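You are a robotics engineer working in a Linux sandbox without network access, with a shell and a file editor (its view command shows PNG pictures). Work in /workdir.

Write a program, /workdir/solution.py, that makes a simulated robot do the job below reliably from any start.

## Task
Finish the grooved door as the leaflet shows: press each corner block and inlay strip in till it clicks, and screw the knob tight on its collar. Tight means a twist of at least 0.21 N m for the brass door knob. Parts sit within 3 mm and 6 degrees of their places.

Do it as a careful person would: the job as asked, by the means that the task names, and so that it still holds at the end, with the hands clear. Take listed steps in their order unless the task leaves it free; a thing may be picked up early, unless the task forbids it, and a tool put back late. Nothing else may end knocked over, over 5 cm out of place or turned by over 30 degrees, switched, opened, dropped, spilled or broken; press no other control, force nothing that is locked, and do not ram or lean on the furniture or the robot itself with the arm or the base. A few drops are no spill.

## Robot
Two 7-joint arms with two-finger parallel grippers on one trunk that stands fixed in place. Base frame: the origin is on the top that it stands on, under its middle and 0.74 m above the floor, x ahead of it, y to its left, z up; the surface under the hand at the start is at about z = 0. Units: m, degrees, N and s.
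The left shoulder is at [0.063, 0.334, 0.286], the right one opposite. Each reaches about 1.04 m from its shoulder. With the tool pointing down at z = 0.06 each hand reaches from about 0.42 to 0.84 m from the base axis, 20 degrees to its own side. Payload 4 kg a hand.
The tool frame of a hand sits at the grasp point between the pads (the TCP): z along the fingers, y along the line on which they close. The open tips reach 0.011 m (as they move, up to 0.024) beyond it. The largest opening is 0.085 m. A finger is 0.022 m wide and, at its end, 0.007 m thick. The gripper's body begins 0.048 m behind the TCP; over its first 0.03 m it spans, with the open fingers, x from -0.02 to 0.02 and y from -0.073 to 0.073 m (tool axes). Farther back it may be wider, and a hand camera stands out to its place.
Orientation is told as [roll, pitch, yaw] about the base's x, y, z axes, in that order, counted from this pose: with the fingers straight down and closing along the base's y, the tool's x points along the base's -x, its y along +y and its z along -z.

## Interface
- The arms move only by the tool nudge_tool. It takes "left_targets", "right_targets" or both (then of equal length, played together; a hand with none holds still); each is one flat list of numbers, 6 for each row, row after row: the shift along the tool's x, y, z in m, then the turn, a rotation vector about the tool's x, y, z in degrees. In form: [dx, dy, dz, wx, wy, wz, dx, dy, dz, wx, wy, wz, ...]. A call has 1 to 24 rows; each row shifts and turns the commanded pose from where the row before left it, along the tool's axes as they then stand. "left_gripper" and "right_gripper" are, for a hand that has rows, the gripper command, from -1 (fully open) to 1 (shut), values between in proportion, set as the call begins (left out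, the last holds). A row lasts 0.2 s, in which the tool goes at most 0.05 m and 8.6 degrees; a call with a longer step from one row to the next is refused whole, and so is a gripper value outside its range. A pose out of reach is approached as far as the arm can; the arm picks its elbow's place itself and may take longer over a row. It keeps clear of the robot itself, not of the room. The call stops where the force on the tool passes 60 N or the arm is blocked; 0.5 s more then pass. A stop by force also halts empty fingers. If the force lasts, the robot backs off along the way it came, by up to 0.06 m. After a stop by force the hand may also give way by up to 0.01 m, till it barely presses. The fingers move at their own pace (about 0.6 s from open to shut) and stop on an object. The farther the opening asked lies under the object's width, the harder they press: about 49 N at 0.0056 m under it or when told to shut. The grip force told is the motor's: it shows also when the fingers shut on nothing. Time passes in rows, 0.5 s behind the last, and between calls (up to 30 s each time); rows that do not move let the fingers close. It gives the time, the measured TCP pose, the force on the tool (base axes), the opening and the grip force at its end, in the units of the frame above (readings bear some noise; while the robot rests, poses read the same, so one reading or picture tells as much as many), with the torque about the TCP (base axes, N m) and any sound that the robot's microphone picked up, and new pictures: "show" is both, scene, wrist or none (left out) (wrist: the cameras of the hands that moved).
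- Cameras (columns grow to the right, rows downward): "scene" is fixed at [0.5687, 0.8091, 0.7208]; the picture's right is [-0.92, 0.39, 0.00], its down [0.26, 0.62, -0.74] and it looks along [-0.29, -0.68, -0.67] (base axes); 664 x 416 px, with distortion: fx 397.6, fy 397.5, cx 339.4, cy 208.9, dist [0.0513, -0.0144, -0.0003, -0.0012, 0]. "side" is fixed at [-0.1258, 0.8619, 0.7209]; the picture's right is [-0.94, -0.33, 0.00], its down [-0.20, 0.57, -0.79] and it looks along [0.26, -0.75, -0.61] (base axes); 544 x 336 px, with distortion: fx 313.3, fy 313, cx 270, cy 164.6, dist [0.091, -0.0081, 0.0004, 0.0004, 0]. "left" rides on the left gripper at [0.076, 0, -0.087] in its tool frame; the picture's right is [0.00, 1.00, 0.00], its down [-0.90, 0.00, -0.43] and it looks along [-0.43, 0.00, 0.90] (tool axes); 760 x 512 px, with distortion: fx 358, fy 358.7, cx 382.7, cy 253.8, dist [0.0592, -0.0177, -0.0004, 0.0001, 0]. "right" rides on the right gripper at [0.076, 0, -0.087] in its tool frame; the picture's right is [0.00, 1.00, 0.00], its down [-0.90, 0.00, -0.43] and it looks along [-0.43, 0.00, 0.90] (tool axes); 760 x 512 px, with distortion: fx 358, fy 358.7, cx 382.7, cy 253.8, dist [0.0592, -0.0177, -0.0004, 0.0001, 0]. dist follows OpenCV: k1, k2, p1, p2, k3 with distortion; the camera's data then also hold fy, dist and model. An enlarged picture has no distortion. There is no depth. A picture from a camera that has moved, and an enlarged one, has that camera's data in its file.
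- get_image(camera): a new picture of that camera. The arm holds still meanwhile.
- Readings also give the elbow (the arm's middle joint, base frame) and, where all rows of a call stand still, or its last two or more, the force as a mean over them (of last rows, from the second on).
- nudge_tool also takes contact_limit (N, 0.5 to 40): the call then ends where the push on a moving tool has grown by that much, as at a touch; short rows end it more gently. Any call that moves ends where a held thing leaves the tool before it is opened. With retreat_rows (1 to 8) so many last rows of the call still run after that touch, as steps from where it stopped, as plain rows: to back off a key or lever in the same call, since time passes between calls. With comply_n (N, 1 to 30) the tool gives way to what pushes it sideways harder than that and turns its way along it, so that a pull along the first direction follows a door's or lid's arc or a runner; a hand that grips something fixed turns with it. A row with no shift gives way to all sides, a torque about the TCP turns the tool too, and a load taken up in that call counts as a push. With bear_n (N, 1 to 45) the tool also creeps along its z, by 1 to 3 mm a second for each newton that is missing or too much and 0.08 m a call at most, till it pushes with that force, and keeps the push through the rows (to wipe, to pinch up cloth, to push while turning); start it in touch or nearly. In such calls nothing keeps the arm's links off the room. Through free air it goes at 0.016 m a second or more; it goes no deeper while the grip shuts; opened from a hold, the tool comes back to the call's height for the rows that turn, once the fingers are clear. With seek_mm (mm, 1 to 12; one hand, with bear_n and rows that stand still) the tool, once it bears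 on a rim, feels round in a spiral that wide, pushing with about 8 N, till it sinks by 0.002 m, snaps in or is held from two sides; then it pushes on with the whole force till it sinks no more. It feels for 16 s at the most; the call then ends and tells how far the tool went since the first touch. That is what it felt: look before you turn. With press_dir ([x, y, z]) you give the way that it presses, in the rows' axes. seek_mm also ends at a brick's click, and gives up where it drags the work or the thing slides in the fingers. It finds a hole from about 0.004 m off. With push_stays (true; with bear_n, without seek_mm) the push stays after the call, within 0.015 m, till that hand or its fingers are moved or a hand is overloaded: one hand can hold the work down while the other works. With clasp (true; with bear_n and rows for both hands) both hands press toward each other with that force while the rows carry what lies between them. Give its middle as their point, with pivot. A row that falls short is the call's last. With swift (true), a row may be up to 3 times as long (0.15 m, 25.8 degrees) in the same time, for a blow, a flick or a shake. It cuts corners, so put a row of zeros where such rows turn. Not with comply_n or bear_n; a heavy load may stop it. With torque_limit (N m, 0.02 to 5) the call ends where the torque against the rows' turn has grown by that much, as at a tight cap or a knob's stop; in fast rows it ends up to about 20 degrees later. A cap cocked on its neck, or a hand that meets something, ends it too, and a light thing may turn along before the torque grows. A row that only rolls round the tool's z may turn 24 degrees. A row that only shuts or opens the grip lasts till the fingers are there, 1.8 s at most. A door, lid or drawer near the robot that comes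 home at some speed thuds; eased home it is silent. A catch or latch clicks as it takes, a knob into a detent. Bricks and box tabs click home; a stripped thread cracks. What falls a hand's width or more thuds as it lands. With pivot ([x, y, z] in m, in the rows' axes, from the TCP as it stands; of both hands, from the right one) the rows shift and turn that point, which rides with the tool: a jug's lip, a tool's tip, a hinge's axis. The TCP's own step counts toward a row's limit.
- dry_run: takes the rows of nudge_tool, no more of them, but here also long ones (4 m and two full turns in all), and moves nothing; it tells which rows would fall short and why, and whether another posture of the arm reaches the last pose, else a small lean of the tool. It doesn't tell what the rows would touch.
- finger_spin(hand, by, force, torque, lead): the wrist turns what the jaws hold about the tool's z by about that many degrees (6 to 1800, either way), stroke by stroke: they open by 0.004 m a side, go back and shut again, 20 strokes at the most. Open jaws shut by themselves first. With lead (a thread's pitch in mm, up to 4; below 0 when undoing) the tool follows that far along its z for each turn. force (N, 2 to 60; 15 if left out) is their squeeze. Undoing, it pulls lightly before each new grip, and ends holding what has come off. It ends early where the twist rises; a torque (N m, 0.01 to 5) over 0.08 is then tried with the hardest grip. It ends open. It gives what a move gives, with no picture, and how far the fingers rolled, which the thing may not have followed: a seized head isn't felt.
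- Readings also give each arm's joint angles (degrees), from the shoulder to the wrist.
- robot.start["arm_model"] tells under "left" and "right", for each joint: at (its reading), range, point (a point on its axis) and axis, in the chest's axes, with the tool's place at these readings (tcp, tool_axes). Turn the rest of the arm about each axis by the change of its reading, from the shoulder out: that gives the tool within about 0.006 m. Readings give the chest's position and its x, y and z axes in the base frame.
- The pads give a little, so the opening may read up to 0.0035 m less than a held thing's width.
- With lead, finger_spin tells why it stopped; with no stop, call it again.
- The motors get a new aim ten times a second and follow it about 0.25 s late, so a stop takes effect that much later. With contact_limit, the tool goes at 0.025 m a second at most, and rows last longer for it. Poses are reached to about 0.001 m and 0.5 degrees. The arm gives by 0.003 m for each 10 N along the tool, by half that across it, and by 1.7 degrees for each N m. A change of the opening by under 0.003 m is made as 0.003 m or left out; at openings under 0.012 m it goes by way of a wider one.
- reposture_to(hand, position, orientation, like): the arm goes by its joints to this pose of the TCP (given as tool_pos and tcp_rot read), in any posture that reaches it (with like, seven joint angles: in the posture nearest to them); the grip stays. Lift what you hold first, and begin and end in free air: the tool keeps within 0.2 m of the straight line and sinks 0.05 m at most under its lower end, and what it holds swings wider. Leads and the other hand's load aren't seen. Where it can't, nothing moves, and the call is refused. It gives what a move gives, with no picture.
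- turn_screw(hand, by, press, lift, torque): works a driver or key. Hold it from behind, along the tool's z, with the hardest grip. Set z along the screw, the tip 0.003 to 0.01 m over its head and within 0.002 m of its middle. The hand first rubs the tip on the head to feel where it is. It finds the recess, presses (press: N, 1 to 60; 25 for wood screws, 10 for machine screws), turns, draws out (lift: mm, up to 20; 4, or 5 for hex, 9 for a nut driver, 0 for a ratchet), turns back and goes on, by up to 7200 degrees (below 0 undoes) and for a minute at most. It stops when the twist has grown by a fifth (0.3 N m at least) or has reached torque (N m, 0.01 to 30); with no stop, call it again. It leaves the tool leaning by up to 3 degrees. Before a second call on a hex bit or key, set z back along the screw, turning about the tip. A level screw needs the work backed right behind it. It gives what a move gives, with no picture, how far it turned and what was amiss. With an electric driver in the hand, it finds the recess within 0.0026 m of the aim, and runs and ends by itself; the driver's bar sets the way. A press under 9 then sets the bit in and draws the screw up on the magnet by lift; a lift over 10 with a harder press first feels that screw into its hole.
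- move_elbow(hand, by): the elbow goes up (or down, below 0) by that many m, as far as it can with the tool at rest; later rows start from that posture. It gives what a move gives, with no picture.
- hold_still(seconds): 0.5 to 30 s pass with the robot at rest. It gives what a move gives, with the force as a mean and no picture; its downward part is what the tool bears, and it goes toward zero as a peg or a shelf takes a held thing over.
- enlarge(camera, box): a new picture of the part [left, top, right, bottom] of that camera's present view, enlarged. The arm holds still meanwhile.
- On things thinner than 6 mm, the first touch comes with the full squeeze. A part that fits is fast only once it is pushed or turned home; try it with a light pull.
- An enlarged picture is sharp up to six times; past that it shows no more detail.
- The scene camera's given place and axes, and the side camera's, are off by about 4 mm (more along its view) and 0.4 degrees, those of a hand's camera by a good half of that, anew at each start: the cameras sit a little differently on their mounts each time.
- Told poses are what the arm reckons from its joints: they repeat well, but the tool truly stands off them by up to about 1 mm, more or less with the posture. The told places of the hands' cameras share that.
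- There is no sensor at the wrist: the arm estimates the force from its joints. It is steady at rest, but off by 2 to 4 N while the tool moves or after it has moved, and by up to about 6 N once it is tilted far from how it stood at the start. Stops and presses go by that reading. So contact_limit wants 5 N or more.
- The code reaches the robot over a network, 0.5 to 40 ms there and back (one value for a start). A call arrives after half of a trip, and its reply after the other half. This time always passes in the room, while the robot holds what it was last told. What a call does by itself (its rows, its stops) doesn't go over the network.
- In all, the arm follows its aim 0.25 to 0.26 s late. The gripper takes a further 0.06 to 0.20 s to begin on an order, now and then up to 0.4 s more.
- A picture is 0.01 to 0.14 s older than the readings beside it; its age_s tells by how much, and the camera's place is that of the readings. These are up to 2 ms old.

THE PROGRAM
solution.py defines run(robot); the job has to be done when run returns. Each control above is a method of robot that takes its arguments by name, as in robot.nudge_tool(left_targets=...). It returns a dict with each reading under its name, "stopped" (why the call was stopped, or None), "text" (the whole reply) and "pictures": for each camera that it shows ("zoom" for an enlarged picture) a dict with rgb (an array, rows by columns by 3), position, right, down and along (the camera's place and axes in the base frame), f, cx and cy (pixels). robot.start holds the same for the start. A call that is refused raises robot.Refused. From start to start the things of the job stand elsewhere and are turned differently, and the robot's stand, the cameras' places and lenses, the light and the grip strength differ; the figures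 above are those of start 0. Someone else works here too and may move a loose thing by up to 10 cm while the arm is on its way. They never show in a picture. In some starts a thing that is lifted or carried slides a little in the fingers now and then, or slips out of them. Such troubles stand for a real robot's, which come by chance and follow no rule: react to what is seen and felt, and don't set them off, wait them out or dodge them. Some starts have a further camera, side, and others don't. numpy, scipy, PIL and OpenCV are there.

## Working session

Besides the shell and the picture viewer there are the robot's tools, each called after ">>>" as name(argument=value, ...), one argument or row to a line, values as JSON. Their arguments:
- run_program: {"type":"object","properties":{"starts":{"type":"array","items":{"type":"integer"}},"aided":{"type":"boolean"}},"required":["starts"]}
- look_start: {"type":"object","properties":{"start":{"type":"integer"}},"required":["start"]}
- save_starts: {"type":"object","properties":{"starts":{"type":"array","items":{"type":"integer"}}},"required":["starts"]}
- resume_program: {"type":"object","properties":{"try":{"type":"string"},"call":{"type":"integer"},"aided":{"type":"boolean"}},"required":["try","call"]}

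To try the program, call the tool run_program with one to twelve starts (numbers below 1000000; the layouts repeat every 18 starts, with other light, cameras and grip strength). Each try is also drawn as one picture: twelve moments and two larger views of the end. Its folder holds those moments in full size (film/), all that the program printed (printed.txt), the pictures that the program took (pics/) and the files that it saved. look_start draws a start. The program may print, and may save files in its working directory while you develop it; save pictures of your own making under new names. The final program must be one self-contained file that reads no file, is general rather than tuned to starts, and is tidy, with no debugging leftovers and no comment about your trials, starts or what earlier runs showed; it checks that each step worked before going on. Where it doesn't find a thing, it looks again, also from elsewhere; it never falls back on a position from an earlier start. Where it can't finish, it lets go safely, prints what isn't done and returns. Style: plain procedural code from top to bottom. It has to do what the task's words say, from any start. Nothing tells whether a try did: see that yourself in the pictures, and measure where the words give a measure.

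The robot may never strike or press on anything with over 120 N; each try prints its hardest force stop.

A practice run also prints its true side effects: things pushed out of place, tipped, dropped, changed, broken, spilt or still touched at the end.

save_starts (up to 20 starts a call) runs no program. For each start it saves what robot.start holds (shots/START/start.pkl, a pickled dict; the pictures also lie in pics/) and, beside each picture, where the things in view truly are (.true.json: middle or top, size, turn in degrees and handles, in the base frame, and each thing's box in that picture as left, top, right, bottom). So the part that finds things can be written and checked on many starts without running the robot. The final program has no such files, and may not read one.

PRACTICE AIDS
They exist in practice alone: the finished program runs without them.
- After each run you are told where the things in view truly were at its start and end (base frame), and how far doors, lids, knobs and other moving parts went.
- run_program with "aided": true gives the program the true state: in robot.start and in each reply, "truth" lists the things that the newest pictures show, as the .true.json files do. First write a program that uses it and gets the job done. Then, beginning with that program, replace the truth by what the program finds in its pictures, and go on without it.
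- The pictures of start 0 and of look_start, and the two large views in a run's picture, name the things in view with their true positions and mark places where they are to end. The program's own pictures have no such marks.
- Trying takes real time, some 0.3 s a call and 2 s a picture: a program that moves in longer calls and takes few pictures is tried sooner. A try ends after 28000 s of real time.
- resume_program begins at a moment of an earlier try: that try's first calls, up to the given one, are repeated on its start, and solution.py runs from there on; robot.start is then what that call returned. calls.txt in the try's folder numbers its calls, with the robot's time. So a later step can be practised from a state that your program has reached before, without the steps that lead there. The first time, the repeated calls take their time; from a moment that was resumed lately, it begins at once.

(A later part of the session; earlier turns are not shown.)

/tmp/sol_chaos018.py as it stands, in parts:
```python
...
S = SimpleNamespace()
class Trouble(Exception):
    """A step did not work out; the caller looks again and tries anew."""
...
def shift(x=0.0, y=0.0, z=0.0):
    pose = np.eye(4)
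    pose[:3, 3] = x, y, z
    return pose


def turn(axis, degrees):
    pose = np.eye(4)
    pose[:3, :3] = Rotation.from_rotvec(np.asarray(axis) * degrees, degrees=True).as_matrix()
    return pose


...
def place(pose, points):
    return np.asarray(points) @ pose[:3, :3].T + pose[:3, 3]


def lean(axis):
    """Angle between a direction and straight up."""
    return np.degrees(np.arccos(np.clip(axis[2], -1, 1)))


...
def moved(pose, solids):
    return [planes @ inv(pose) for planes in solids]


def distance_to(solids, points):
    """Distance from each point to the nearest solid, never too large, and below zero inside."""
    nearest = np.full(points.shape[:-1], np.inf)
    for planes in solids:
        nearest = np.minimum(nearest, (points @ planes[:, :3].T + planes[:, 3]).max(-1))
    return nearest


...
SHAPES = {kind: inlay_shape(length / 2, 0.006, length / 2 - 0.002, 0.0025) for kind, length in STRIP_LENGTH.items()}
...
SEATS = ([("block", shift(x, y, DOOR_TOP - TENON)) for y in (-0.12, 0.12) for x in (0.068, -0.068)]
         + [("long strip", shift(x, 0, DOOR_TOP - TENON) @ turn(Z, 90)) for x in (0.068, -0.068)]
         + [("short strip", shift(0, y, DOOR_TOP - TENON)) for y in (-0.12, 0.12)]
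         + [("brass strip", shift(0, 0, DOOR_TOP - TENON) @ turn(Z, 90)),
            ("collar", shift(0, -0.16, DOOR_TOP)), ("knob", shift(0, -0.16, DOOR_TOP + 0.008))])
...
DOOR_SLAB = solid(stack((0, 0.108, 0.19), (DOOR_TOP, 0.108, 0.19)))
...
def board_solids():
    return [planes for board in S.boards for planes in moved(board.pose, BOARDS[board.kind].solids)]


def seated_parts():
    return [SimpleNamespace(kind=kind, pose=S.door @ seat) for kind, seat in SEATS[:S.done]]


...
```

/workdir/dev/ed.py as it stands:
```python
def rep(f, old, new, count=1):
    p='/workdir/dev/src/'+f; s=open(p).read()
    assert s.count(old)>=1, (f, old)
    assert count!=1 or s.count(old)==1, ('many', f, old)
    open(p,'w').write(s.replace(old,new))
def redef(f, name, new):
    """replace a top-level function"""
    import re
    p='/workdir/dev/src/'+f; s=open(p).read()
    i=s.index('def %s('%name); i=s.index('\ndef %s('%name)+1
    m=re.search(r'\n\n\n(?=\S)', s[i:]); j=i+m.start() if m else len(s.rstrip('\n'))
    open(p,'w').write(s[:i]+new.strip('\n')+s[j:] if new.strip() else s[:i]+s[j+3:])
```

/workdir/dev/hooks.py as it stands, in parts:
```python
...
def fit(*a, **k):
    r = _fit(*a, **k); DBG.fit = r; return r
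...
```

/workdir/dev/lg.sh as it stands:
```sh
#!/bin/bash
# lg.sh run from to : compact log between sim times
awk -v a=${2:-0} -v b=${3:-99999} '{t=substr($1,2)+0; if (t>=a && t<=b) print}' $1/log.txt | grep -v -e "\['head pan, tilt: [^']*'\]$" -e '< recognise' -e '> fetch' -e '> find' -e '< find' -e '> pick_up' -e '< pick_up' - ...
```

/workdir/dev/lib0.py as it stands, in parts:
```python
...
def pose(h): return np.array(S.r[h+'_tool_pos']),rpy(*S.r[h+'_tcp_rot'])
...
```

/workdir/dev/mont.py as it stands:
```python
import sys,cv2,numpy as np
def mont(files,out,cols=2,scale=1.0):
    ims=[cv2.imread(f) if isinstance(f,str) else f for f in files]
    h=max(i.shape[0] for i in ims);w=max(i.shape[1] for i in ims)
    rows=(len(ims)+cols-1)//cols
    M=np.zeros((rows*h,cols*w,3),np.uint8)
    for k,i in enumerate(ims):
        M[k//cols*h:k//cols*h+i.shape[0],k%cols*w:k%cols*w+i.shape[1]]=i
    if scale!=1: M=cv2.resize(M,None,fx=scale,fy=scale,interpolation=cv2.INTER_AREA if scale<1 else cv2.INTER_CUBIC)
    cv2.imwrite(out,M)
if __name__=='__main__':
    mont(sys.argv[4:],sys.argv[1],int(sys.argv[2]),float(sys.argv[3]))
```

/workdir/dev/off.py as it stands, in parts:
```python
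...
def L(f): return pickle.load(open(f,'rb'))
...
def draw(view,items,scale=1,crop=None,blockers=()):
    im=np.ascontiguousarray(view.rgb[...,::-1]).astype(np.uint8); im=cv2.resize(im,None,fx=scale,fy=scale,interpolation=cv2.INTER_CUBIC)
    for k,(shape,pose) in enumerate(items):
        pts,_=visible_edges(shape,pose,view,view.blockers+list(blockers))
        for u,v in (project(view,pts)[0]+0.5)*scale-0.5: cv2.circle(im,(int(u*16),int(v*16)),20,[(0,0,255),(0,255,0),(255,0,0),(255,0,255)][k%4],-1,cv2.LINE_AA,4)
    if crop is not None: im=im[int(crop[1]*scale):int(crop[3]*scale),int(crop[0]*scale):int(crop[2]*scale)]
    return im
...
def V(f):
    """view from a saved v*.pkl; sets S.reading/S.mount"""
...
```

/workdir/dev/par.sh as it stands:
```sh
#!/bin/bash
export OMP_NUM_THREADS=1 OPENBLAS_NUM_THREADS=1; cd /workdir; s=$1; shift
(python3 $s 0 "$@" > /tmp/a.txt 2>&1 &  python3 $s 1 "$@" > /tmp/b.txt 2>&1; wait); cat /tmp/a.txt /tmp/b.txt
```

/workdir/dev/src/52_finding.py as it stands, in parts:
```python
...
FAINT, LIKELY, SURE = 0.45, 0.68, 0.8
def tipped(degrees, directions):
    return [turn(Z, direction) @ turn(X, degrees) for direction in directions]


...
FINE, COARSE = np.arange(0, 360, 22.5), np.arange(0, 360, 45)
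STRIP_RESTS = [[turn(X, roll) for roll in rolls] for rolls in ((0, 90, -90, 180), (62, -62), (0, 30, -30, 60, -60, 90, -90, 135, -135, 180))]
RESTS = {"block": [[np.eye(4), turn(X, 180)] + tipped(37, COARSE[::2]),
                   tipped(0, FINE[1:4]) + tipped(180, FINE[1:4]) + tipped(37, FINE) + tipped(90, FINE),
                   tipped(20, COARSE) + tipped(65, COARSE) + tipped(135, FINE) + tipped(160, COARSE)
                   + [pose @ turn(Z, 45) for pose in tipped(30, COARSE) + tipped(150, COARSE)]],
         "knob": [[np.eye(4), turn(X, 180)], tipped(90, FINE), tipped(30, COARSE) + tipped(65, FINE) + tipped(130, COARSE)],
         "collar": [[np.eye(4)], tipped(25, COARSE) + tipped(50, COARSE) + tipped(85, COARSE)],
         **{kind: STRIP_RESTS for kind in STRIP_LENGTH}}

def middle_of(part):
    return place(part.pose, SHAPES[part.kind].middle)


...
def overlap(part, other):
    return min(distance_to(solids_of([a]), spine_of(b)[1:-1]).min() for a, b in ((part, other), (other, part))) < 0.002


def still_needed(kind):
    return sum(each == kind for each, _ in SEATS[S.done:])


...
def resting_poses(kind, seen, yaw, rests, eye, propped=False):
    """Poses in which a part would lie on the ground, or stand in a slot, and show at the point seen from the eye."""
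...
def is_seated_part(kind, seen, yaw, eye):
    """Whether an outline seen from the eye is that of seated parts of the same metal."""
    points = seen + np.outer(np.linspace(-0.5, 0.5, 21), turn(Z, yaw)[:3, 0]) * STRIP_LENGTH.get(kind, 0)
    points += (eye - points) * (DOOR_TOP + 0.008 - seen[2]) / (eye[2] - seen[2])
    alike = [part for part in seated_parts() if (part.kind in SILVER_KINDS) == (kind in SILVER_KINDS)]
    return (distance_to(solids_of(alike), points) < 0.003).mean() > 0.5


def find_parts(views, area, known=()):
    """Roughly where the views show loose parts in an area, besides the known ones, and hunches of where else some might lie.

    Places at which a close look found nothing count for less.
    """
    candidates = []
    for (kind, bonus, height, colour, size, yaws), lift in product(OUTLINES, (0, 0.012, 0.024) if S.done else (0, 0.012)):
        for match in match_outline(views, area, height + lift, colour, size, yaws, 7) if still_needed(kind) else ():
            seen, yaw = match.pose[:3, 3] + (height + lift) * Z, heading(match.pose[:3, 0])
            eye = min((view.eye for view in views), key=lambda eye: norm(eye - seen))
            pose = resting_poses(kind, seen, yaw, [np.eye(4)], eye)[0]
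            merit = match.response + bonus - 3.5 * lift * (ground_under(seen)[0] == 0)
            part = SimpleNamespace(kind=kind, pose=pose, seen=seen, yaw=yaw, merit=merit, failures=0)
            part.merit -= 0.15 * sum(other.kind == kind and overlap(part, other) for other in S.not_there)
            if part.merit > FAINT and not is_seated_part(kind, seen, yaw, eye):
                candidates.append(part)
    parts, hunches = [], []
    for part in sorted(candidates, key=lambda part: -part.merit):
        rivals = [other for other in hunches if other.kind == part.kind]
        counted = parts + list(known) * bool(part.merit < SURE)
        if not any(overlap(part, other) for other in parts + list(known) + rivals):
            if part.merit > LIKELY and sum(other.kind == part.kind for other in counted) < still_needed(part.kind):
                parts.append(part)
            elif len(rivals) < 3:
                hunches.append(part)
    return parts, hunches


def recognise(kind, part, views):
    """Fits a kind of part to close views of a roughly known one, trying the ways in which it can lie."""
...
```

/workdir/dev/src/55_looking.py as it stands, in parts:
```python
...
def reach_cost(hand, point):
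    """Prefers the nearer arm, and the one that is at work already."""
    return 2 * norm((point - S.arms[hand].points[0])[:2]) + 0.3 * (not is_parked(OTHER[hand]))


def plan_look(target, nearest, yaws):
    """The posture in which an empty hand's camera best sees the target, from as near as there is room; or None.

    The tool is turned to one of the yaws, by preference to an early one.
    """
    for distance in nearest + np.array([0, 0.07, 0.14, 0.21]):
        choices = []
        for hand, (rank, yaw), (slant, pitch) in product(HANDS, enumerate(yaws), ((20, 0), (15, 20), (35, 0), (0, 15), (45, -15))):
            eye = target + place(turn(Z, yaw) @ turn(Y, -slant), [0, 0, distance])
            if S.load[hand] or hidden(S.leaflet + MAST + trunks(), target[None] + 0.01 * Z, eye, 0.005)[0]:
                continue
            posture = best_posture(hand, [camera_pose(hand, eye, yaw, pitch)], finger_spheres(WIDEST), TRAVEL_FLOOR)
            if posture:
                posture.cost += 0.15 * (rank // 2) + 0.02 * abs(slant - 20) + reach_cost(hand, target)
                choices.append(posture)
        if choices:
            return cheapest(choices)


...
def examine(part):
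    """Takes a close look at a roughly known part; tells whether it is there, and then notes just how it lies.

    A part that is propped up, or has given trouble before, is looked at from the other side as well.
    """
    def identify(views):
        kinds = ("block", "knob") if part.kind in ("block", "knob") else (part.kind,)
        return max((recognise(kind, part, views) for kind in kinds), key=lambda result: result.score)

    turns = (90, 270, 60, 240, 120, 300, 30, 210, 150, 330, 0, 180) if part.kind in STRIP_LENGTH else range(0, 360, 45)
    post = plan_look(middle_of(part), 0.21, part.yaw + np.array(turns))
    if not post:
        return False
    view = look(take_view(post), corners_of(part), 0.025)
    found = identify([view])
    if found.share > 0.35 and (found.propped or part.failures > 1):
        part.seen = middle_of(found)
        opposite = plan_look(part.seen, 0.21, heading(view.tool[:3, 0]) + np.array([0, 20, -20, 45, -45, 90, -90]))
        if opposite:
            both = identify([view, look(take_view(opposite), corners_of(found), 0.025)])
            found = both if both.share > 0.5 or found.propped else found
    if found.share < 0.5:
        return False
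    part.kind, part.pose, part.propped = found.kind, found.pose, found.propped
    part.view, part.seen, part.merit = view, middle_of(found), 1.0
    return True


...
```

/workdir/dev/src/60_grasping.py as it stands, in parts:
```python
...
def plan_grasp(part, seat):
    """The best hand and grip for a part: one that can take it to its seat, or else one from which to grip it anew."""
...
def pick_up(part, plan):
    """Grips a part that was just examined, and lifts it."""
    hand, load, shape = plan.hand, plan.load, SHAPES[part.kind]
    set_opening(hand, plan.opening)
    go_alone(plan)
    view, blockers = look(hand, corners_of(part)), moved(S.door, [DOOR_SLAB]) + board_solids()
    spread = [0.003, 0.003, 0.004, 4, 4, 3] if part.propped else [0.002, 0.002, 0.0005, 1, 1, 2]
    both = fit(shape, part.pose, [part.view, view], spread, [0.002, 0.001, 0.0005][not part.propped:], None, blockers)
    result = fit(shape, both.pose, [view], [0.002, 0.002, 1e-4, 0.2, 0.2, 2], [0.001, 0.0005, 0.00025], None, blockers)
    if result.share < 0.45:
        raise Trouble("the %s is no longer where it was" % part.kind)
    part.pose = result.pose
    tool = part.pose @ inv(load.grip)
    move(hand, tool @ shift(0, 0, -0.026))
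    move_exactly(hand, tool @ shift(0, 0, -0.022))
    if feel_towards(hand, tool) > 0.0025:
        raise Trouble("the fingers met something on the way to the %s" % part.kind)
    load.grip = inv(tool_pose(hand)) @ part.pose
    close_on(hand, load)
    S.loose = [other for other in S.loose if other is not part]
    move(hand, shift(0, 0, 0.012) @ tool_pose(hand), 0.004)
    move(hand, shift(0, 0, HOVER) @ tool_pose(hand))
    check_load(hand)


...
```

View /tmp/o.png

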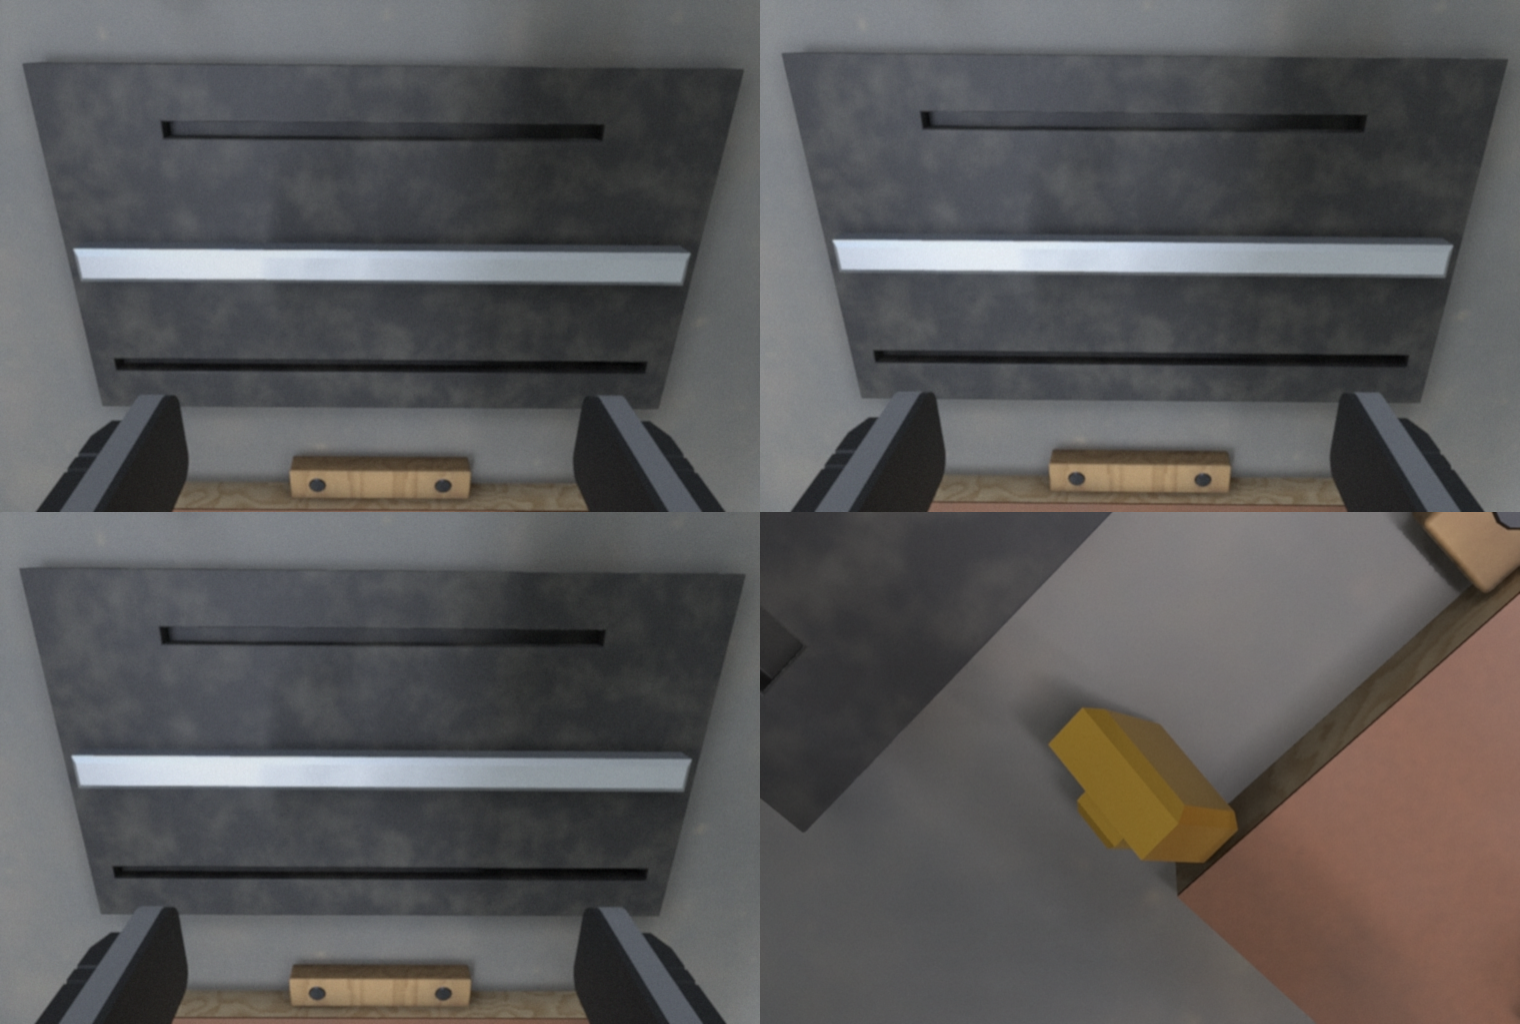

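```bash
cd /workdir; cat > /tmp/a.py <<'E'
exec(open('/workdir/dev/off.py').read())
v=V('runs/028_start215/v063.pkl')
p=[p for p in S.loose if p.kind=='long strip'][0]
print([ (b.kind,b.pose[:3,3]) for b in S.boards], p.seen, p.yaw)
blockers = moved(S.door, [DOOR_SLAB]) + board_solids() + S.leaflet
sh=SHAPES['long strip']; ims=[]
for rests in RESTS['long strip']:
    propped = rests is RESTS['long strip'][-1]
    raised = [0.003, 12, 12] if propped else [0.0003, 1.2, 1.2]
    for g in resting_poses('long strip',p.seen,p.yaw,rests,v.eye,propped):
        r=fit(sh,g,[v],[0.006,0.004,*raised,3],[0.002,0.001,0.0005,0.00025],turn(Z,p.yaw),blockers)
        print(propped,(place(g,sh.middle)*1e3).round(1),round(lean(g[:3,2])),'->',(place(r.pose,sh.middle)*1e3).round(1),round(lean(r.pose[:3,2])),'%.2f %.1f %d'%(r.share,r.score,r.count))
g=shift(0.33,0.455,0.006)
for bl in ([0.002,0.001,0.0005,0.00025],[0.001,0.0005,0.00025],[0.001,0.0005]):
    r=fit(sh,g,[v],[0.006,0.004,0.0003,1.2,1.2,3],bl,None,blockers); print((place(r.pose,sh.middle)*1e3).round(1),r.share,r.count)
cv2.imwrite('/tmp/o.png',np.vstack([draw(v,[],4,(40,230,420,300)),draw(v,[(sh,r.pose)],4,(40,230,420,300),blockers),draw(v,[],4,(340,230,720,300)),draw(v,[(sh,r.pose)],4,(340,230,720,300),blockers)]))
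E
python3 /tmp/a.py
```

```text
[('short board', array([ 0.3471, -0.1411, -0.    ])), ('long board', array([ 0.3294,  0.4566, -0.    ]))] [0.3315 0.4558 0.023 ] 0.0
False [331.5 453.9  14. ] 0 -> [330.1 454.3  13.8] 0 0.40 8.9 92
False [331.5 455.1  18. ] 90 -> [330.  456.8  18.4] 90 0.31 0.9 118
False [331.5 455.1  18. ] 90 -> [332.6 455.8  18. ] 90 0.39 9.3 102
False [331.5 456.2  20. ] 180 -> [329.  454.7  20.1] 179 0.25 -6.7 132
False [331.5 455.7  18.2] 62 -> [329.5 456.8  18.2] 63 0.33 2.8 104
False [331.5 455.7  18.2] 62 -> [330.2 454.7  18.2] 61 0.27 -3.6 116
True [331.5 453.9  14. ] 0 -> [330.3 455.1  16.4] 2 0.47 18.2 104
True [331.5 456.3  19.4] 30 -> [331.2 455.2  16.6] 3 0.46 16.6 103
True [331.5 456.3  19.4] 30 -> [330.1 454.2  20.3] 18 0.45 15.1 104
True [331.5 455.7  18.2] 60 -> [334.1 457.9  20.5] 66 0.44 14.6 104
True [331.5 455.7  18.2] 60 -> [330.7 455.3  17.6] 73 0.38 9.6 118
True [331.5 455.1  18. ] 90 -> [325.9 458.1  19.4] 101 0.31 1.6 117
True [331.5 455.1  18. ] 90 -> [328.5 455.1  16.3] 91 0.45 15.0 98
True [331.5 455.9  20.5] 135 -> [330.3 456.8  18. ] 133 0.31 1.6 134
True [331.5 455.9  20.5] 135 -> [331.9 457.5  19.4] 115 0.30 -0.5 118
True [331.5 456.2  20. ] 180 -> [329.6 455.2  19.4] 163 0.36 7.2 127
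[330.1 454.   13.8] 0.3929693085178599 92
[330.1 454.1  13.9] 0.3909072587446189 92
[330.1 454.4  14.1] 0.6045957383515254 92
```

View /tmp/o.png

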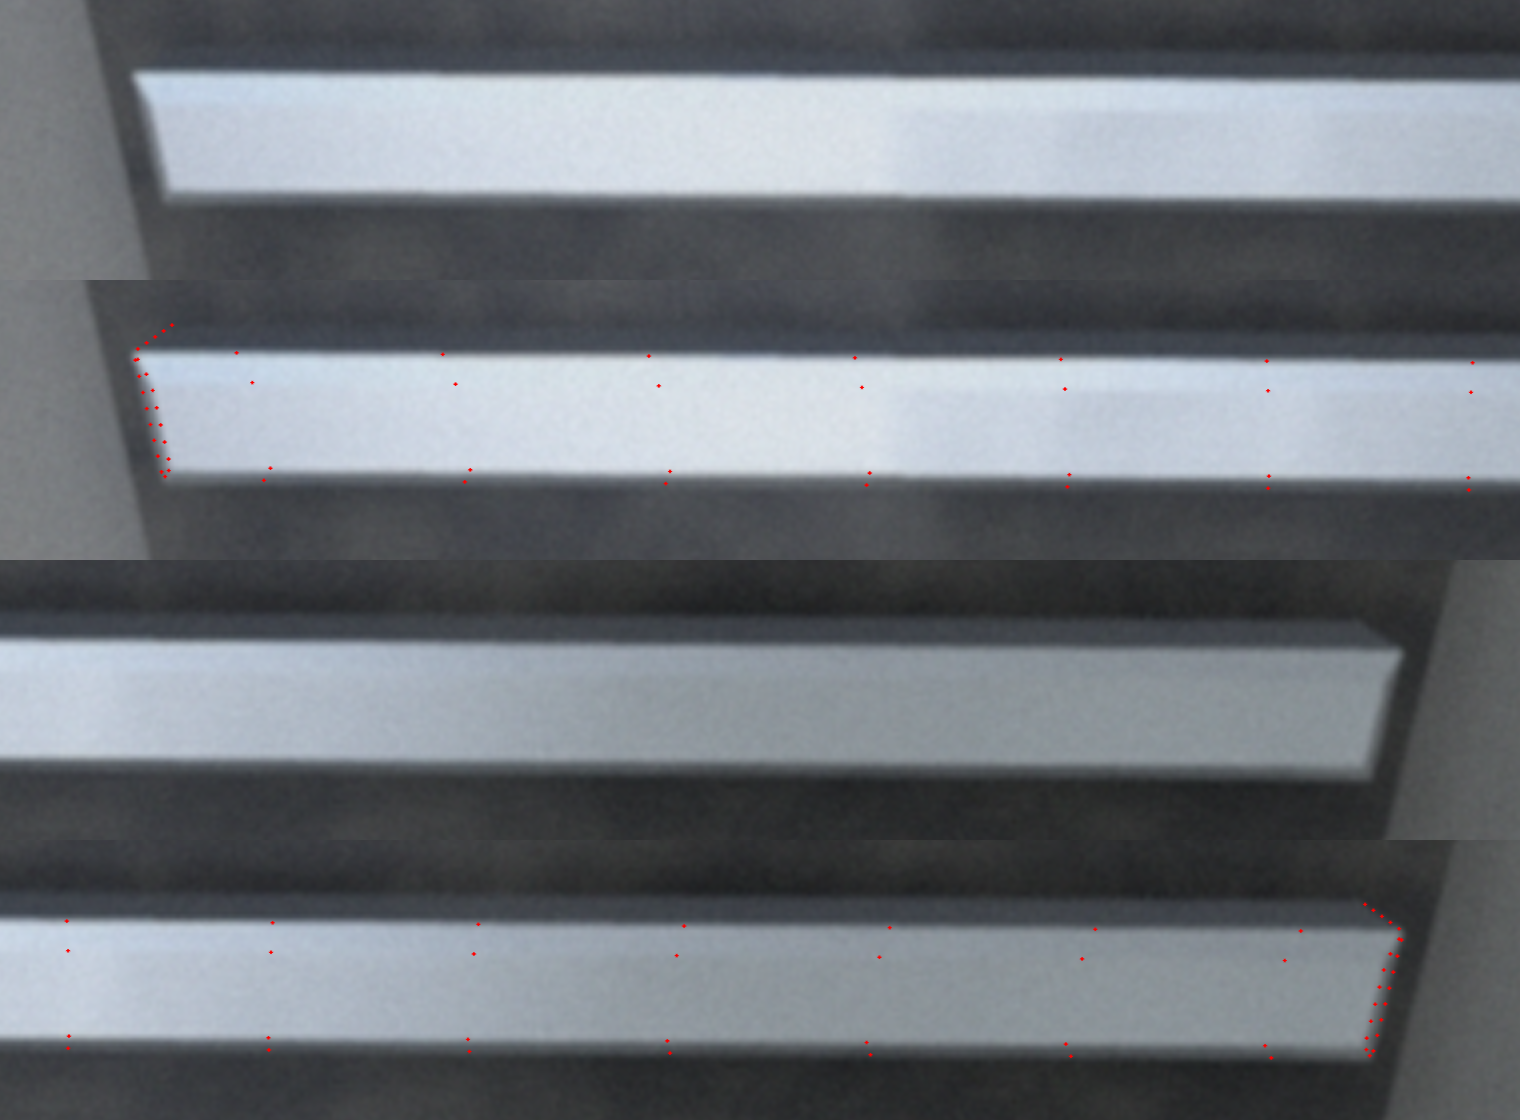

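```bash
cd /workdir; cat > dev/tpick.py <<'E'
exec(open('/workdir/dev/off.py').read())
half=int(sys.argv[1])
for d in sorted(glob.glob('/workdir/runs/02[78]_start*'))[half::2]:
    out=[]
    for f in sorted(glob.glob(d+'/v*.pkl')):
        if L(f)['tag']!='fit_part/pick_up': continue
        v=V(f); p=S.loose[0]; sh=SHAPES[p.kind]
        bl=moved(S.door,[DOOR_SLAB])+board_solids()
        r=fit(sh,p.pose,[v],[0.002,0.002,0.0005,1,1,2],[0.001,0.0005],None,bl)
        r2=fit(sh,r.pose,[v],[0.002,0.002,1e-4,0.2,0.2,2],[0.001,0.0005,0.00025],None,bl)
        if r2.share<0.6: out.append('%s %s %.2f/%.2f'%(f[-8:-4],p.kind,r.share,r2.share))
    print(d[-12:],out)
E
dev/par.sh dev/tpick.py; cat runs/02[78]_start*/log.txt | grep -e see_load | sed -e 's/.*share \([0-9.]*\).*/\1/' | sort -n | head -30 | tr '\n' ' '; echo;  cat runs/02[78]_start*/log.txt | grep -e '< see_door' | sed -e 's/.*share \([0-9.]*\).*/\1/' | sort -n | head -20 | tr '\n' ' '; echo; cat runs/02[78]_start*/log.txt | grep -e '< see_on_stud' | sed -e 's/.*share \([0-9.]*\).*/\1/' | sort -n | head -20 | tr '\n' ' '; echo; cat runs/02[78]_start*/log.txt | grep -B1 'examine -> True' | grep recognise | sed -e 's/.*share=\([0-9.]\{4\}\).*kind=\([a-z]*\).*/\1\2/' | grep -v knob| sort -n | head -40 | tr '\n' ' '
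```

```text
027_start200 []
027_start202 ['v060 long strip 0.69/0.59', 'v081 short strip 0.02/0.01']
027_start204 ['v060 long strip 0.65/0.59']
027_start206 []
027_start208 ['v055 long strip 0.53/0.47']
/027_start82 []
028_start210 []
028_start212 ['v088 collar 0.01/0.01']
028_start214 []
028_start216 ['v050 block 0.01/0.01']
028_start218 ['v061 short strip 0.60/0.58', 'v071 short strip 0.62/0.58']
028_start220 []
027_start201 ['v073 short strip 0.64/0.60', 'v091 brass strip 0.75/0.60']
027_start203 ['v017 block 0.04/0.03']
027_start205 ['v055 long strip 0.54/0.48']
027_start207 []
027_start209 ['v073 short strip 0.08/0.06']
/027_start93 []
028_start211 []
028_start213 []
028_start215 ['v295 short strip 0.60/0.58', 'v315 brass strip 0.02/0.02']
028_start217 []
028_start219 ['v086 long strip 0.62/0.60']
028_start221 []
[386 #285]   X see_load TROUBLE the long strip was not made out in the hand [394 #273]  X see_load TROUBLE the block was not made out in the hand 0.43 0.46 0.46 0.48 0.50 0.51 0.51 0.51 0.54 0.54 0.55 0.56 0.57 0.57 0.59 0.59 0.60 0.60 0.61 0.61 0.61 0.62 0.62 0.62 0.62 0.62 0.63 0.63 
0.56 0.57 0.58 0.59 0.59 0.59 0.59 0.61 0.61 0.61 0.62 0.62 0.62 0.63 0.63 0.64 0.65 0.65 0.65 0.65 
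0.78 0.83 0.84 0.85 0.85 0.85 0.85 0.86 0.86 0.86 0.86 0.86 0.87 0.87 0.88 0.88 0.88 0.89 0.90 0.90 
0.53long 0.54long 0.54long 0.54long 0.54long 0.55long 0.55long 0.56long 0.57brass 0.58long 0.58long 0.58long 0.60long 0.60long 0.60long 0.61long 0.61short 0.62long 0.62long 0.63long 0.63long 0.64long 0.64long 0.65long 0.65short 0.65short 0.66short 0.66short 0.66short 0.67long 0.67long 0.68long 0.68long 0.68long 0.68long 0.68short 0.69long 0.69short 0.69short 0.70long 
```

```bash
cd /workdir; cat > /tmp/e.py <<'E'
exec(open('/workdir/dev/ed.py').read())
rep('52_finding.py','''            part.merit -= 0.15 * sum(other.kind == kind and overlap(part, other) for other in S.not_there)
            if part.merit > FAINT and not is_seated_part(kind, seen, yaw, eye):
                candidates.append(part)
''','''            if merit > FAINT and not is_seated_part(kind, seen, yaw, eye):
                part.merit -= 0.15 * times_missed(part)
                candidates.append(part)
''')
rep('52_finding.py','''def still_needed(kind):''','''def times_missed(part):
    """How often a close look has found no such part at its place."""
    return sum(other.kind == part.kind and overlap(part, other) for other in S.not_there)


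def still_needed(kind):''')
rep('52_finding.py','''                   tipped(20, COARSE) + tipped(65, COARSE) + tipped(135, FINE) + tipped(160, COARSE)
                   + [pose @ turn(Z, 45) for pose in tipped(30, COARSE) + tipped(150, COARSE)]],
         "knob": [[np.eye(4), turn(X, 180)], tipped(90, FINE), tipped(30, COARSE) + tipped(65, FINE) + tipped(130, COARSE)],
         "collar": [[np.eye(4)], tipped(25, COARSE) + tipped(50, COARSE) + tipped(85, COARSE)],
''','''                   [pose @ turn(Z, about) for pose in ANY_TIP for about in (0, 30, 60)]],
         "knob": [[np.eye(4), turn(X, 180)], tipped(90, FINE), ANY_TIP],
         "collar": [[np.eye(4)], ANY_TIP[:len(ANY_TIP) // 2]],
''')
rep('52_finding.py','''STRIP_RESTS = [[''','''ANY_TIP = [pose for tip in (20, 45, 75, 105, 135, 160) for pose in tipped(tip, FINE if 20 < tip < 160 else COARSE)]
STRIP_RESTS = [[''')
rep('55_looking.py','''def plan_look(target, nearest, yaws):''','''def plan_look(target, nearest, yaws, variety=0):''')
rep('55_looking.py','''    The tool is turned to one of the yaws, by preference to an early one.
''','''    The tool is turned to one of the yaws, by preference to an early one; variety leaves more of the choice to chance.
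''')
rep('55_looking.py','''0.02 * abs(slant - 20) + reach_cost(hand, target)
''','''0.02 * abs(slant - 20) + reach_cost(hand, target) + variety * S.random.random()
''')
rep('55_looking.py','''    A part that is propped up, or has given trouble before, is looked at from the other side as well.''','''    A part that is hard to make out, is propped up or has given trouble before is looked at from the other side as well.''')
rep('55_looking.py','''part.yaw + np.array(turns))
''','''part.yaw + np.array(turns), min(part.failures - 1 + times_missed(part), 3))
''')
rep('55_looking.py','''found.share > 0.35 and (found.propped or part.failures > 1):''','''found.share > 0.3 and (found.share < 0.58 or found.propped or part.failures > 1):''')
rep('60_grasping.py','''    if result.share < 0.45:
        raise Trouble("the %s is no longer where it was"''','''    if result.share < 0.3:
        raise Trouble("the %s is no longer where it was"''')
E
python3 /tmp/e.py
cat > /tmp/a.py <<'E'
exec(open('/workdir/dev/off.py').read())
ims=[]
for fs,seen in ((('038','039'),(0.4269,-0.0565,0.012)),(('067',),(0.4281,-0.057,0.012)),(('040','041'),(0.3209,-0.0463,0.019)),(('042','043'),(0.2369,-0.0268,0.024)))[int(sys.argv[1])::2]:
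    vs=[V('runs/028_start221/v%s.pkl'%f) for f in fs]
    p=SimpleNamespace(kind='block',seen=np.array(seen),yaw=0.0)
    for k in range(len(vs)):
        for kind in ('block','knob'):
            t=time.time(); r=recognise(kind,p,vs[:k+1])
            print(fs,k,kind,'%.2f %.1f'%(r.share,r.score),r.share and (r.propped,(middle_of(r)*1e3).round(1),round(lean(r.pose[:3,2]))),'%.1fs'%(time.time()-t),flush=True)
            if kind=='block': rb=r
        if rb.share: p.seen=middle_of(rb)
E
dev/par.sh /tmp/a.py
```

```text
('038', '039') 0 block 0.87 87.0 (True, array([429.8, -56.9,  17.2]), 90) 7.4s
('038', '039') 0 knob 0.31 0.6 (False, array([422.1, -53.1,  15. ]), 90) 2.2s
('038', '039') 1 block 0.83 163.5 (True, array([429.6, -56.8,  17.5]), 90) 15.2s
('038', '039') 1 knob 0.30 0.9 (False, array([430.1, -55.3,  15. ]), 179) 4.4s
('040', '041') 0 block 0.44 19.7 (True, array([326.8, -50.6,  24.9]), 74) 8.4s
('040', '041') 0 knob 0.52 24.3 (True, array([322.8, -44.4,  29.9]), 106) 2.5s
('040', '041') 1 block 0.39 24.9 (True, array([326.8, -50.9,  26.2]), 74) 16.5s
('040', '041') 1 knob 0.36 14.2 (True, array([333.1, -52.3,  28.2]), 105) 5.1s
('067',) 0 block 0.86 75.6 (True, array([429.6, -56.8,  17.5]), 90) 7.8s
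('067',) 0 knob 0.40 12.7 (True, array([423.9, -57. ,  15.5]), 77) 2.3s
('042', '043') 0 block 0.44 20.2 (True, array([221.7, -22. ,  35.6]), 105) 8.3s
('042', '043') 0 knob 0.25 -5.0 (False, array([228.3, -27. ,  33. ]), 90) 2.4s
('042', '043') 1 block 0.50 17.3 (False, array([231.9, -22.5,   7.9]), 0) 11.4s
('042', '043') 1 knob 0.34 9.1 (True, array([222.3, -24.7,  17.6]), 71) 4.2s
```

```bash
cd /workdir; cat > /tmp/e.py <<'E'
exec(open('/workdir/dev/ed.py').read())
rep('52_finding.py','''        if result.score > best.score + 6 and result.share > best.share + 0.1 * propped \\
                and not any(overlap(result, other) for other in seated_parts()):
            best = result
''','''        has_room = distance_to(blockers, middle_of(result)[None])[0] > 0 and not any(overlap(result, other) for other in seated_parts())
        if has_room and result.score > best.score + 6 and result.share > best.share + 0.1 * propped:
            best = result
''')
E
python3 /tmp/e.py
cat > /tmp/a.py <<'E'
exec(open('/workdir/dev/off.py').read())
vs=[V('runs/028_start221/v%s.pkl'%f) for f in ('038','039')]
p=SimpleNamespace(kind='block',seen=np.array((0.4269,-0.0565,0.012)),yaw=0.0)
r=recognise('block',p,vs[:1]); r.failures=1; r.yaw=0
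S.loose=[q for q in S.loose if norm(middle_of(q)-middle_of(r))>0.02]+[r]
t=time.time(); g=plan_grasp(r,SEATS[S.done][1]); print(g and (g.cost,g.hand,g.load.grip,g.opening),time.time()-t)
vs=[V('runs/028_start215/v%s.pkl'%f) for f in ('063','101')]
print([v.eye for v in vs])
p=SimpleNamespace(kind='long strip',seen=np.array([0.3315,0.4558,0.023]),yaw=0.0)
for k in (vs[:1],vs[1:],vs):
    r=recognise('long strip',p,k); print(r.share,r.score,r.propped,middle_of(r),lean(r.pose[:3,2]))
E
python3 /tmp/a.py; grep -n "examine" runs/028_start215/log.txt | grep "long strip" | cut -c1-150 | tail -22; W=200 dev/lg.sh runs/028_start215 1840 1990 | grep -v take_posture | cut -c1-190
```

```text
(np.float64(13.788848376517116), 'right', array([[-0.    , -0.    ,  1.    , -0.01  ],
       [-0.    ,  1.    , -0.    ,  0.    ],
       [-1.    , -0.    , -0.    ,  0.0206],
       [ 0.    ,  0.    ,  0.    ,  1.    ]]), 0.033) 1.0216310024261475
[array([0.3293, 0.5274, 0.2116]), array([0.3296, 0.527 , 0.2109])]
0.3912264090547996 9.305093723589575 False [0.3326 0.4558 0.018 ] 90.17397745294129
0.41390432358170726 11.618241005334138 False [0.3325 0.4559 0.0181] 90.12107081252013
0.6030550134164838 57.580452549131934 False [0.3301 0.4545 0.0141] 0.6235997608543419
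125:[256 #216]  < examine -> True {kind=long strip pose=P([402.7 368.3   6.4]|[-91.1  -0.1   0.9]) merit=1.0000} v55 
157:[320 #261]  < examine -> False {kind=long strip pose=P([329.8 456.9   6. ]|[0. 0. 0.]) merit=0.9168} v63 
160:[326 #267]  < examine -> False {kind=long strip pose=P([329.6 453.8   6. ]|[0. 0. 0.]) merit=0.8109} v66 
163:[335 #273]  < examine -> False {kind=long strip pose=P([330.3 455.1   6. ]|[0. 0. 0.]) merit=0.6733} v69 
165:[337 #275]  < examine -> False {kind=long strip pose=P([260.  352.2   0. ]|[  0.    0.  177.5]) merit=0.5790} v70 
192:[571 #357]  < examine -> False {kind=long strip pose=P([271.7 150.1  12. ]|[ 0.  0. 90.]) merit=0.5372} v100 
194:[575 #359]  < examine -> False {kind=long strip pose=P([329.  456.4   6. ]|[0. 0. 0.]) merit=0.5148} v101 
196:[579 #361]  < examine -> False {kind=long strip pose=P([396.5  23.9  12. ]|[ 0.  0. 90.]) merit=0.5105} v102 
213:[753 #421]  < examine -> False {kind=long strip pose=P([450.6  -1.2   0. ]|[ 0.   0.  92.5]) merit=0.5577} v127 
215:[756 #423]  < examine -> False {kind=long strip pose=P([ 277.  -136.5    6. ]|[ 0.  0. 60.]) merit=0.5147} v128 
216:[756 #423]  < examine -> False {kind=long strip pose=P([529.2 216.1   0. ]|[ 0.   0.  87.5]) merit=0.4992} v128 
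241:[957 #494]  < examine -> False {kind=long strip pose=P([341.2 159.6  12. ]|[ 0.  0. 90.]) merit=0.5249} v155 
242:[957 #494]  < examine -> False {kind=long strip pose=P([624.6 -86.3   0. ]|[  0.    0.  177.5]) merit=0.5204} v155 
244:[963 #496]  < examine -> False {kind=long strip pose=P([406.4 279.5  12. ]|[ 0.   0.  87.5]) merit=0.4601} v156 
257:[1155 #566]  < examine -> False {kind=long strip pose=P([ 112.8 -319.1    0. ]|[ 0.  0. 30.]) merit=0.4657} v186 
258:[1155 #566]  < examine -> False {kind=long strip pose=P([ 102.4 -304.6    0. ]|[ 0.  0. 25.]) merit=0.4525} v186 
270:[1219 #592]  < examine -> False {kind=long strip pose=P([ 596.  -114.5    0. ]|[0. 0. 0.]) merit=0.6896} v196 
273:[1230 #596]  < examine -> False {kind=long strip pose=P([432.3  29.2  12. ]|[ 0.  0. 90.]) merit=0.5342} v198 (cpu 1.4)
304:[1614 #735]  < examine -> False {kind=long strip pose=P([520.3 213.1   0. ]|[ 0.   0.  87.5]) merit=0.4778} v252 (cpu 4.0)
342:[1852 #816]  < examine -> True {kind=long strip pose=P([330.3 455.5   5.9]|[ 0.3 -0.2 -0.3]) merit=1.0000} v277 
[1852 #816] < examine -> True {long strip P([330.3 455.5 5.9]|[ 0.3 -0.2 -0.3]) } v277 
[1852 #816] < plan_grasp -> {hand=left joints=[ -0. 25. 30. 129. -25. 30. 50.] cost=2.2460 gap=0.0798 load={long strip grip=P([-21.2 -0. 32. ]|[180. 0. 0.])} opening=0.0260}
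[1860 #822] < feel_towards -> 0.0003 P([350.8 454.2 38.7]|[-179.7 -0.9 -0.3]) F[-2.7, 0.0, 1.7] w0.0257 
[1862 #824] < close_on -> None P([350.7 454.2 38.7]|[-179.7 -1. -0.3]) F[-3.1, -1.7, 0.9] w0.0121 
[1864 #827] < see_load -> P([330.1 454.8 65.9]|[ 0.8 0.1 -0.3]) grip change [-0.36 -0.04 1.86 0.39 0.66 -0.12] share 0.81 n 45 v279 
[1868 #828] > insert
[1868 #829] < see_load -> P([260.5 151.1 90.7]|[ -0.2 2.8 -90.1]) grip change [-0.42 0.04 2.57 0.04 3.04 -0.02] share 0.75 n 45 v280 
[1868 #829] < see_door -> P([330.4 150.3 -0.1]|[ 0.1 -0. -0.2]) share 0.82 n 225 v280 
[1868 #829] < aim -> P([262.5 130.5 40.6]|[179.5 -4. -90.2]) to go [-2.55 -2.73 77.79 0.17 2.67 0.18] 
[1870 #831] < feel_towards -> 0.0002 P([262.4 130.3 54.5]|[179.5 -3.9 -90. ]) F[-3.2, -0.3, 0.5] w0.0121 
[1870 #832] < see_load -> P([262.2 150.1 25. ]|[ -0.3 -1.7 -90.1]) grip change [ 0.25 -0.09 -0.77 -0.37 -1.86 -0.04] share 0.80 n 45 v281 
[1870 #832] < see_door -> P([330.3 150. 0.2]|[ 0.2 0. -0.1]) share 0.77 n 100 v281 
[1870 #832] < aim -> P([262.3 129.3 41. ]|[179.8 -2. -90.1]) to go [ 0.07 -0. 13.52 0.31 -1.87 0.04] 
[1873 #836] < see_load -> P([262.1 148.9 23.5]|[ -0.2 -3.5 -90.2]) grip change [ 0.95 0.02 -2.81 -0.05 -3.82 -0.04] share 0.73 n 45 v282 
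[1873 #836] < see_door -> P([330. 150.2 0. ]|[ 0.1 0. -0.2]) share 0.75 n 96 v282 
[1873 #836] < aim -> P([262. 128.6 42.4]|[179.8 1.7 -90.1]) to go [ 0. 0.03 12.75 0.14 -3.59 -0.03] 
[1876 #841] < see_load -> P([262.4 150.6 26.7]|[ 0.2 1.3 -90.2]) grip change [-0.64 0.01 1.95 0.06 3.09 0. ] share 0.81 n 45 v283 
[1876 #841] < see_door -> P([330.1 150. 0.1]|[ 0.2 0.1 -0.2]) share 0.83 n 85 v283 
[1876 #841] < aim -> P([262.1 129.2 41.6]|[179.8 -1.3 -90.1]) to go [-0.16 0.25 14.19 -0.24 1.1 0.01] 
[1881 #846] < feel_towards -> 0.0057 P([262.4 129. 46.1]|[179.9 -1.1 -90.2]) F[-3.0, -0.3, 1.2] w0.0121 
[1888 #847] ! nudge_tool: ['the left tool went since the first touch: [-0.0009, -0.001, -0.0002]', 'stopped in row 3 (left hand): it sank and bears again, or is held from two sides
[1888 #847] nudge {'bear_n': 10, 'seek_mm': 3} P([261.4 127.8 45.5]|[-179.8 -0.4 -90.4]) F[-2.1, 0.4, -0.8] w0.0121 T [-0.01, -0.45, 0.14]
[1889 #849] < see_load -> P([261.5 150. 57.8]|[ 1. 2.6 -90.4]) grip change [-0.38 0.06 1.28 0.63 1.49 0.17] share 0.77 n 45 v284 
[1889 #849] < see_door -> P([329.6 149.6 0.1]|[ 0.1 0. -0.2]) share 0.78 n 173 v284 
[1889 #849] < aim -> P([261.8 129.2 40.9]|[179.2 -2.9 -90.2]) to go [-1.36 -0.51 44.71 -1.03 2.47 -0.26] 
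[1891 #851] < feel_towards -> 0.0004 P([261.5 129.1 54.7]|[179.1 -2.8 -90. ]) F[-4.4, -0.2, -1.8] w0.0121 
[1891 #852] < see_load -> P([261.3 149.6 25.9]|[ 0. -0.7 -90. ]) grip change [ 0.14 0.04 -0.08 0.12 -0.88 -0.02] share 0.80 n 45 v285 
[1891 #852] < see_door -> P([329.6 149.3 -0.1]|[ 0.1 0. -0.2]) share 0.77 n 99 v285 
[1891 #852] < aim -> P([261.8 128.7 40.5]|[179. -2. -90.2]) to go [-0.31 -0.49 14.23 -0.09 -0.8 0.23] 
[1896 #857] < feel_towards -> 0.0062 P([261.9 128.7 45.5]|[179.3 -1.8 -90. ]) F[-2.6, -0.2, 0.6] w0.0121 
[1913 #858] ! nudge_tool: ['the left tool went since the first touch: [0.0004, -0.0006, -0.0007]']
[1913 #858] nudge {'bear_n': 10, 'seek_mm': 3} P([262.5 128.1 44.9]|[178.8 -2. -89. ]) F[-5.9, -1.3, 0.8] w0.0121 T [-0.1, -0.59, -0.34]
[1914 #859] X missed_seat TROUBLE the long strip is not in its seat
[1914 #859] > back_off
[1916 #860] > fit_part long strip P([-68. 0. 12.]|[ 0. 0. 90.])
[1916 #861] < see_load -> P([261.9 150.5 56.2]|[ 0.1 1.3 -88.3]) grip change [-0.57 0.21 0.91 0.4 1.27 -0.35] share 0.80 n 45 v286 
[1916 #861] < plan_handover -> {giving={hand=left joints=[ 77. 18. 0. 119. 24. 63. 133.] cost=0.2986 gap=0.0730} taking={hand=right joints=[ 20. 6. 0. 123. -50. 53. -27.] cost=0.4186 gap=0.0
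[1916 #861] > hand_over
[1925 #866] < see_load -> P([251.4 101.9 155.4]|[-27.5 -1. 133.9]) grip change [-0.18 -0.9 -3.5 -1.31 -0.98 0.47] share 0.69 n 97 v287 
[1926 #868] < see_load -> P([250.8 102.8 155.3]|[-27.7 -1.1 134. ]) grip change [ 1.09 -0.07 -0.2 -0.17 -0.13 -0.02] share 0.65 n 100 v288 
[1928 #869] < feel_towards -> 0.0011 P([303.8 25.2 184.9]|[-148.6 27.2 -30.9]) F[0.3, -2.7, 1.3] w0.0284 
[1930 #871] < close_on -> None P([303.8 25.1 184.7]|[-148.4 27.6 -30.9]) F[-0.6, -2.0, 1.5] w0.0121 
[1933 #874] < see_load -> P([251.1 103.6 154.7]|[-27.5 -0.9 134.1]) grip change [ 0.21 -0.08 -0.9 0.29 0.39 0.42] share 0.85 n 100 v289 
[1945 #878] > insert
[1945 #879] < see_load -> P([261.4 149.8 85.9]|[ 0.3 0.5 89.9]) grip change [-0.15 0.13 -0.27 0.19 0.22 0.05] share 0.79 n 100 v290 
[1945 #880] < see_door -> P([330.3 149.7 0.6]|[-0.2 -0.2 0.4]) share 0.82 n 399 v291 
[1945 #880] < aim -> P([262.5 56.8 48. ]|[-179.3 30.2 -89.6]) to go [37.68 -1.27 63.71 0.22 -0.25 -0.72] 
[1948 #882] < feel_towards -> 0.0003 P([262.7 57. 62.1]|[-179.2 30.3 -89.5]) F[0.8, -2.1, 1.4] w0.0121 
[1948 #883] < see_load -> P([262.5 148.9 26.6]|[-0.3 0.3 90.5]) grip change [-0.52 -0.03 0.08 -0.02 0.11 -0.02] share 0.88 n 100 v292 
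[1948 #884] < see_door -> P([330.3 149.9 0.6]|[-0.2 -0.3 0.4]) share 0.78 n 236 v293 
[1948 #884] < aim -> P([262.3 57.5 47.6]|[-179.3 30.4 -89.6]) to go [ 6.9 0.54 12.76 -0.02 -0.1 0.09] 
[1953 #889] < feel_towards -> 0.0025 P([262. 57.3 48.9]|[-179. 30.7 -89.5]) F[0.2, -6.5, 7.0] w0.0121 
[1956 #891] > press_home
[1962 #894] < feel_towards -> 0.0048 P([262. 149.5 53.5]|[179.8 -0.2 -59.3]) F[-0.3, -0.3, 3.4] w0.0 
[1964 #895] nudge {'bear_n': 25} P([262.3 149.5 53.2]|[180. 0. -59.2]) F[-2.3, -6.4, 25.1] w0.0 T [-0.06, 0.0, 0.21]
[1966 #896] ! nudge_tool: ['heard: snap']
[1966 #896] nudge {'bear_n': 35} P([262.1 149.4 52.3]|[179.8 0.1 -59.2]) F[-5.1, -10.3, 35.4] w0.0 T [-0.29, 0.02, 0.21]
[1968 #898] > fit_part short strip P([ 0. -120. 12.]|[0. 0. 0.])
[1972 #901] < examine -> True {short strip P([126.6 -74.6 6.1]|[90.3 0.1 62.9]) } v294 
[1972 #901] < plan_grasp -> {hand=left joints=[ 83. 37. 0. 104. -1. 40. -145.] cost=6.5571 gap=0.0396 load={short strip grip=P([43.5 -8. 19.9]|[-90. 0. 0.])} opening=0.0300}
[1988 #912] < feel_towards -> 0.0010 P([ 112.3 -117.2 24.8]|[-179.9 -0.5 62.3]) F[-3.2, -1.2, 0.8] w0.0308 
[1990 #914] < close_on -> None P([ 112.8 -118.1 24.8]|[-179.9 -0.5 62.3]) F[-3.2, -0.9, 0.6] w0.016 
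```

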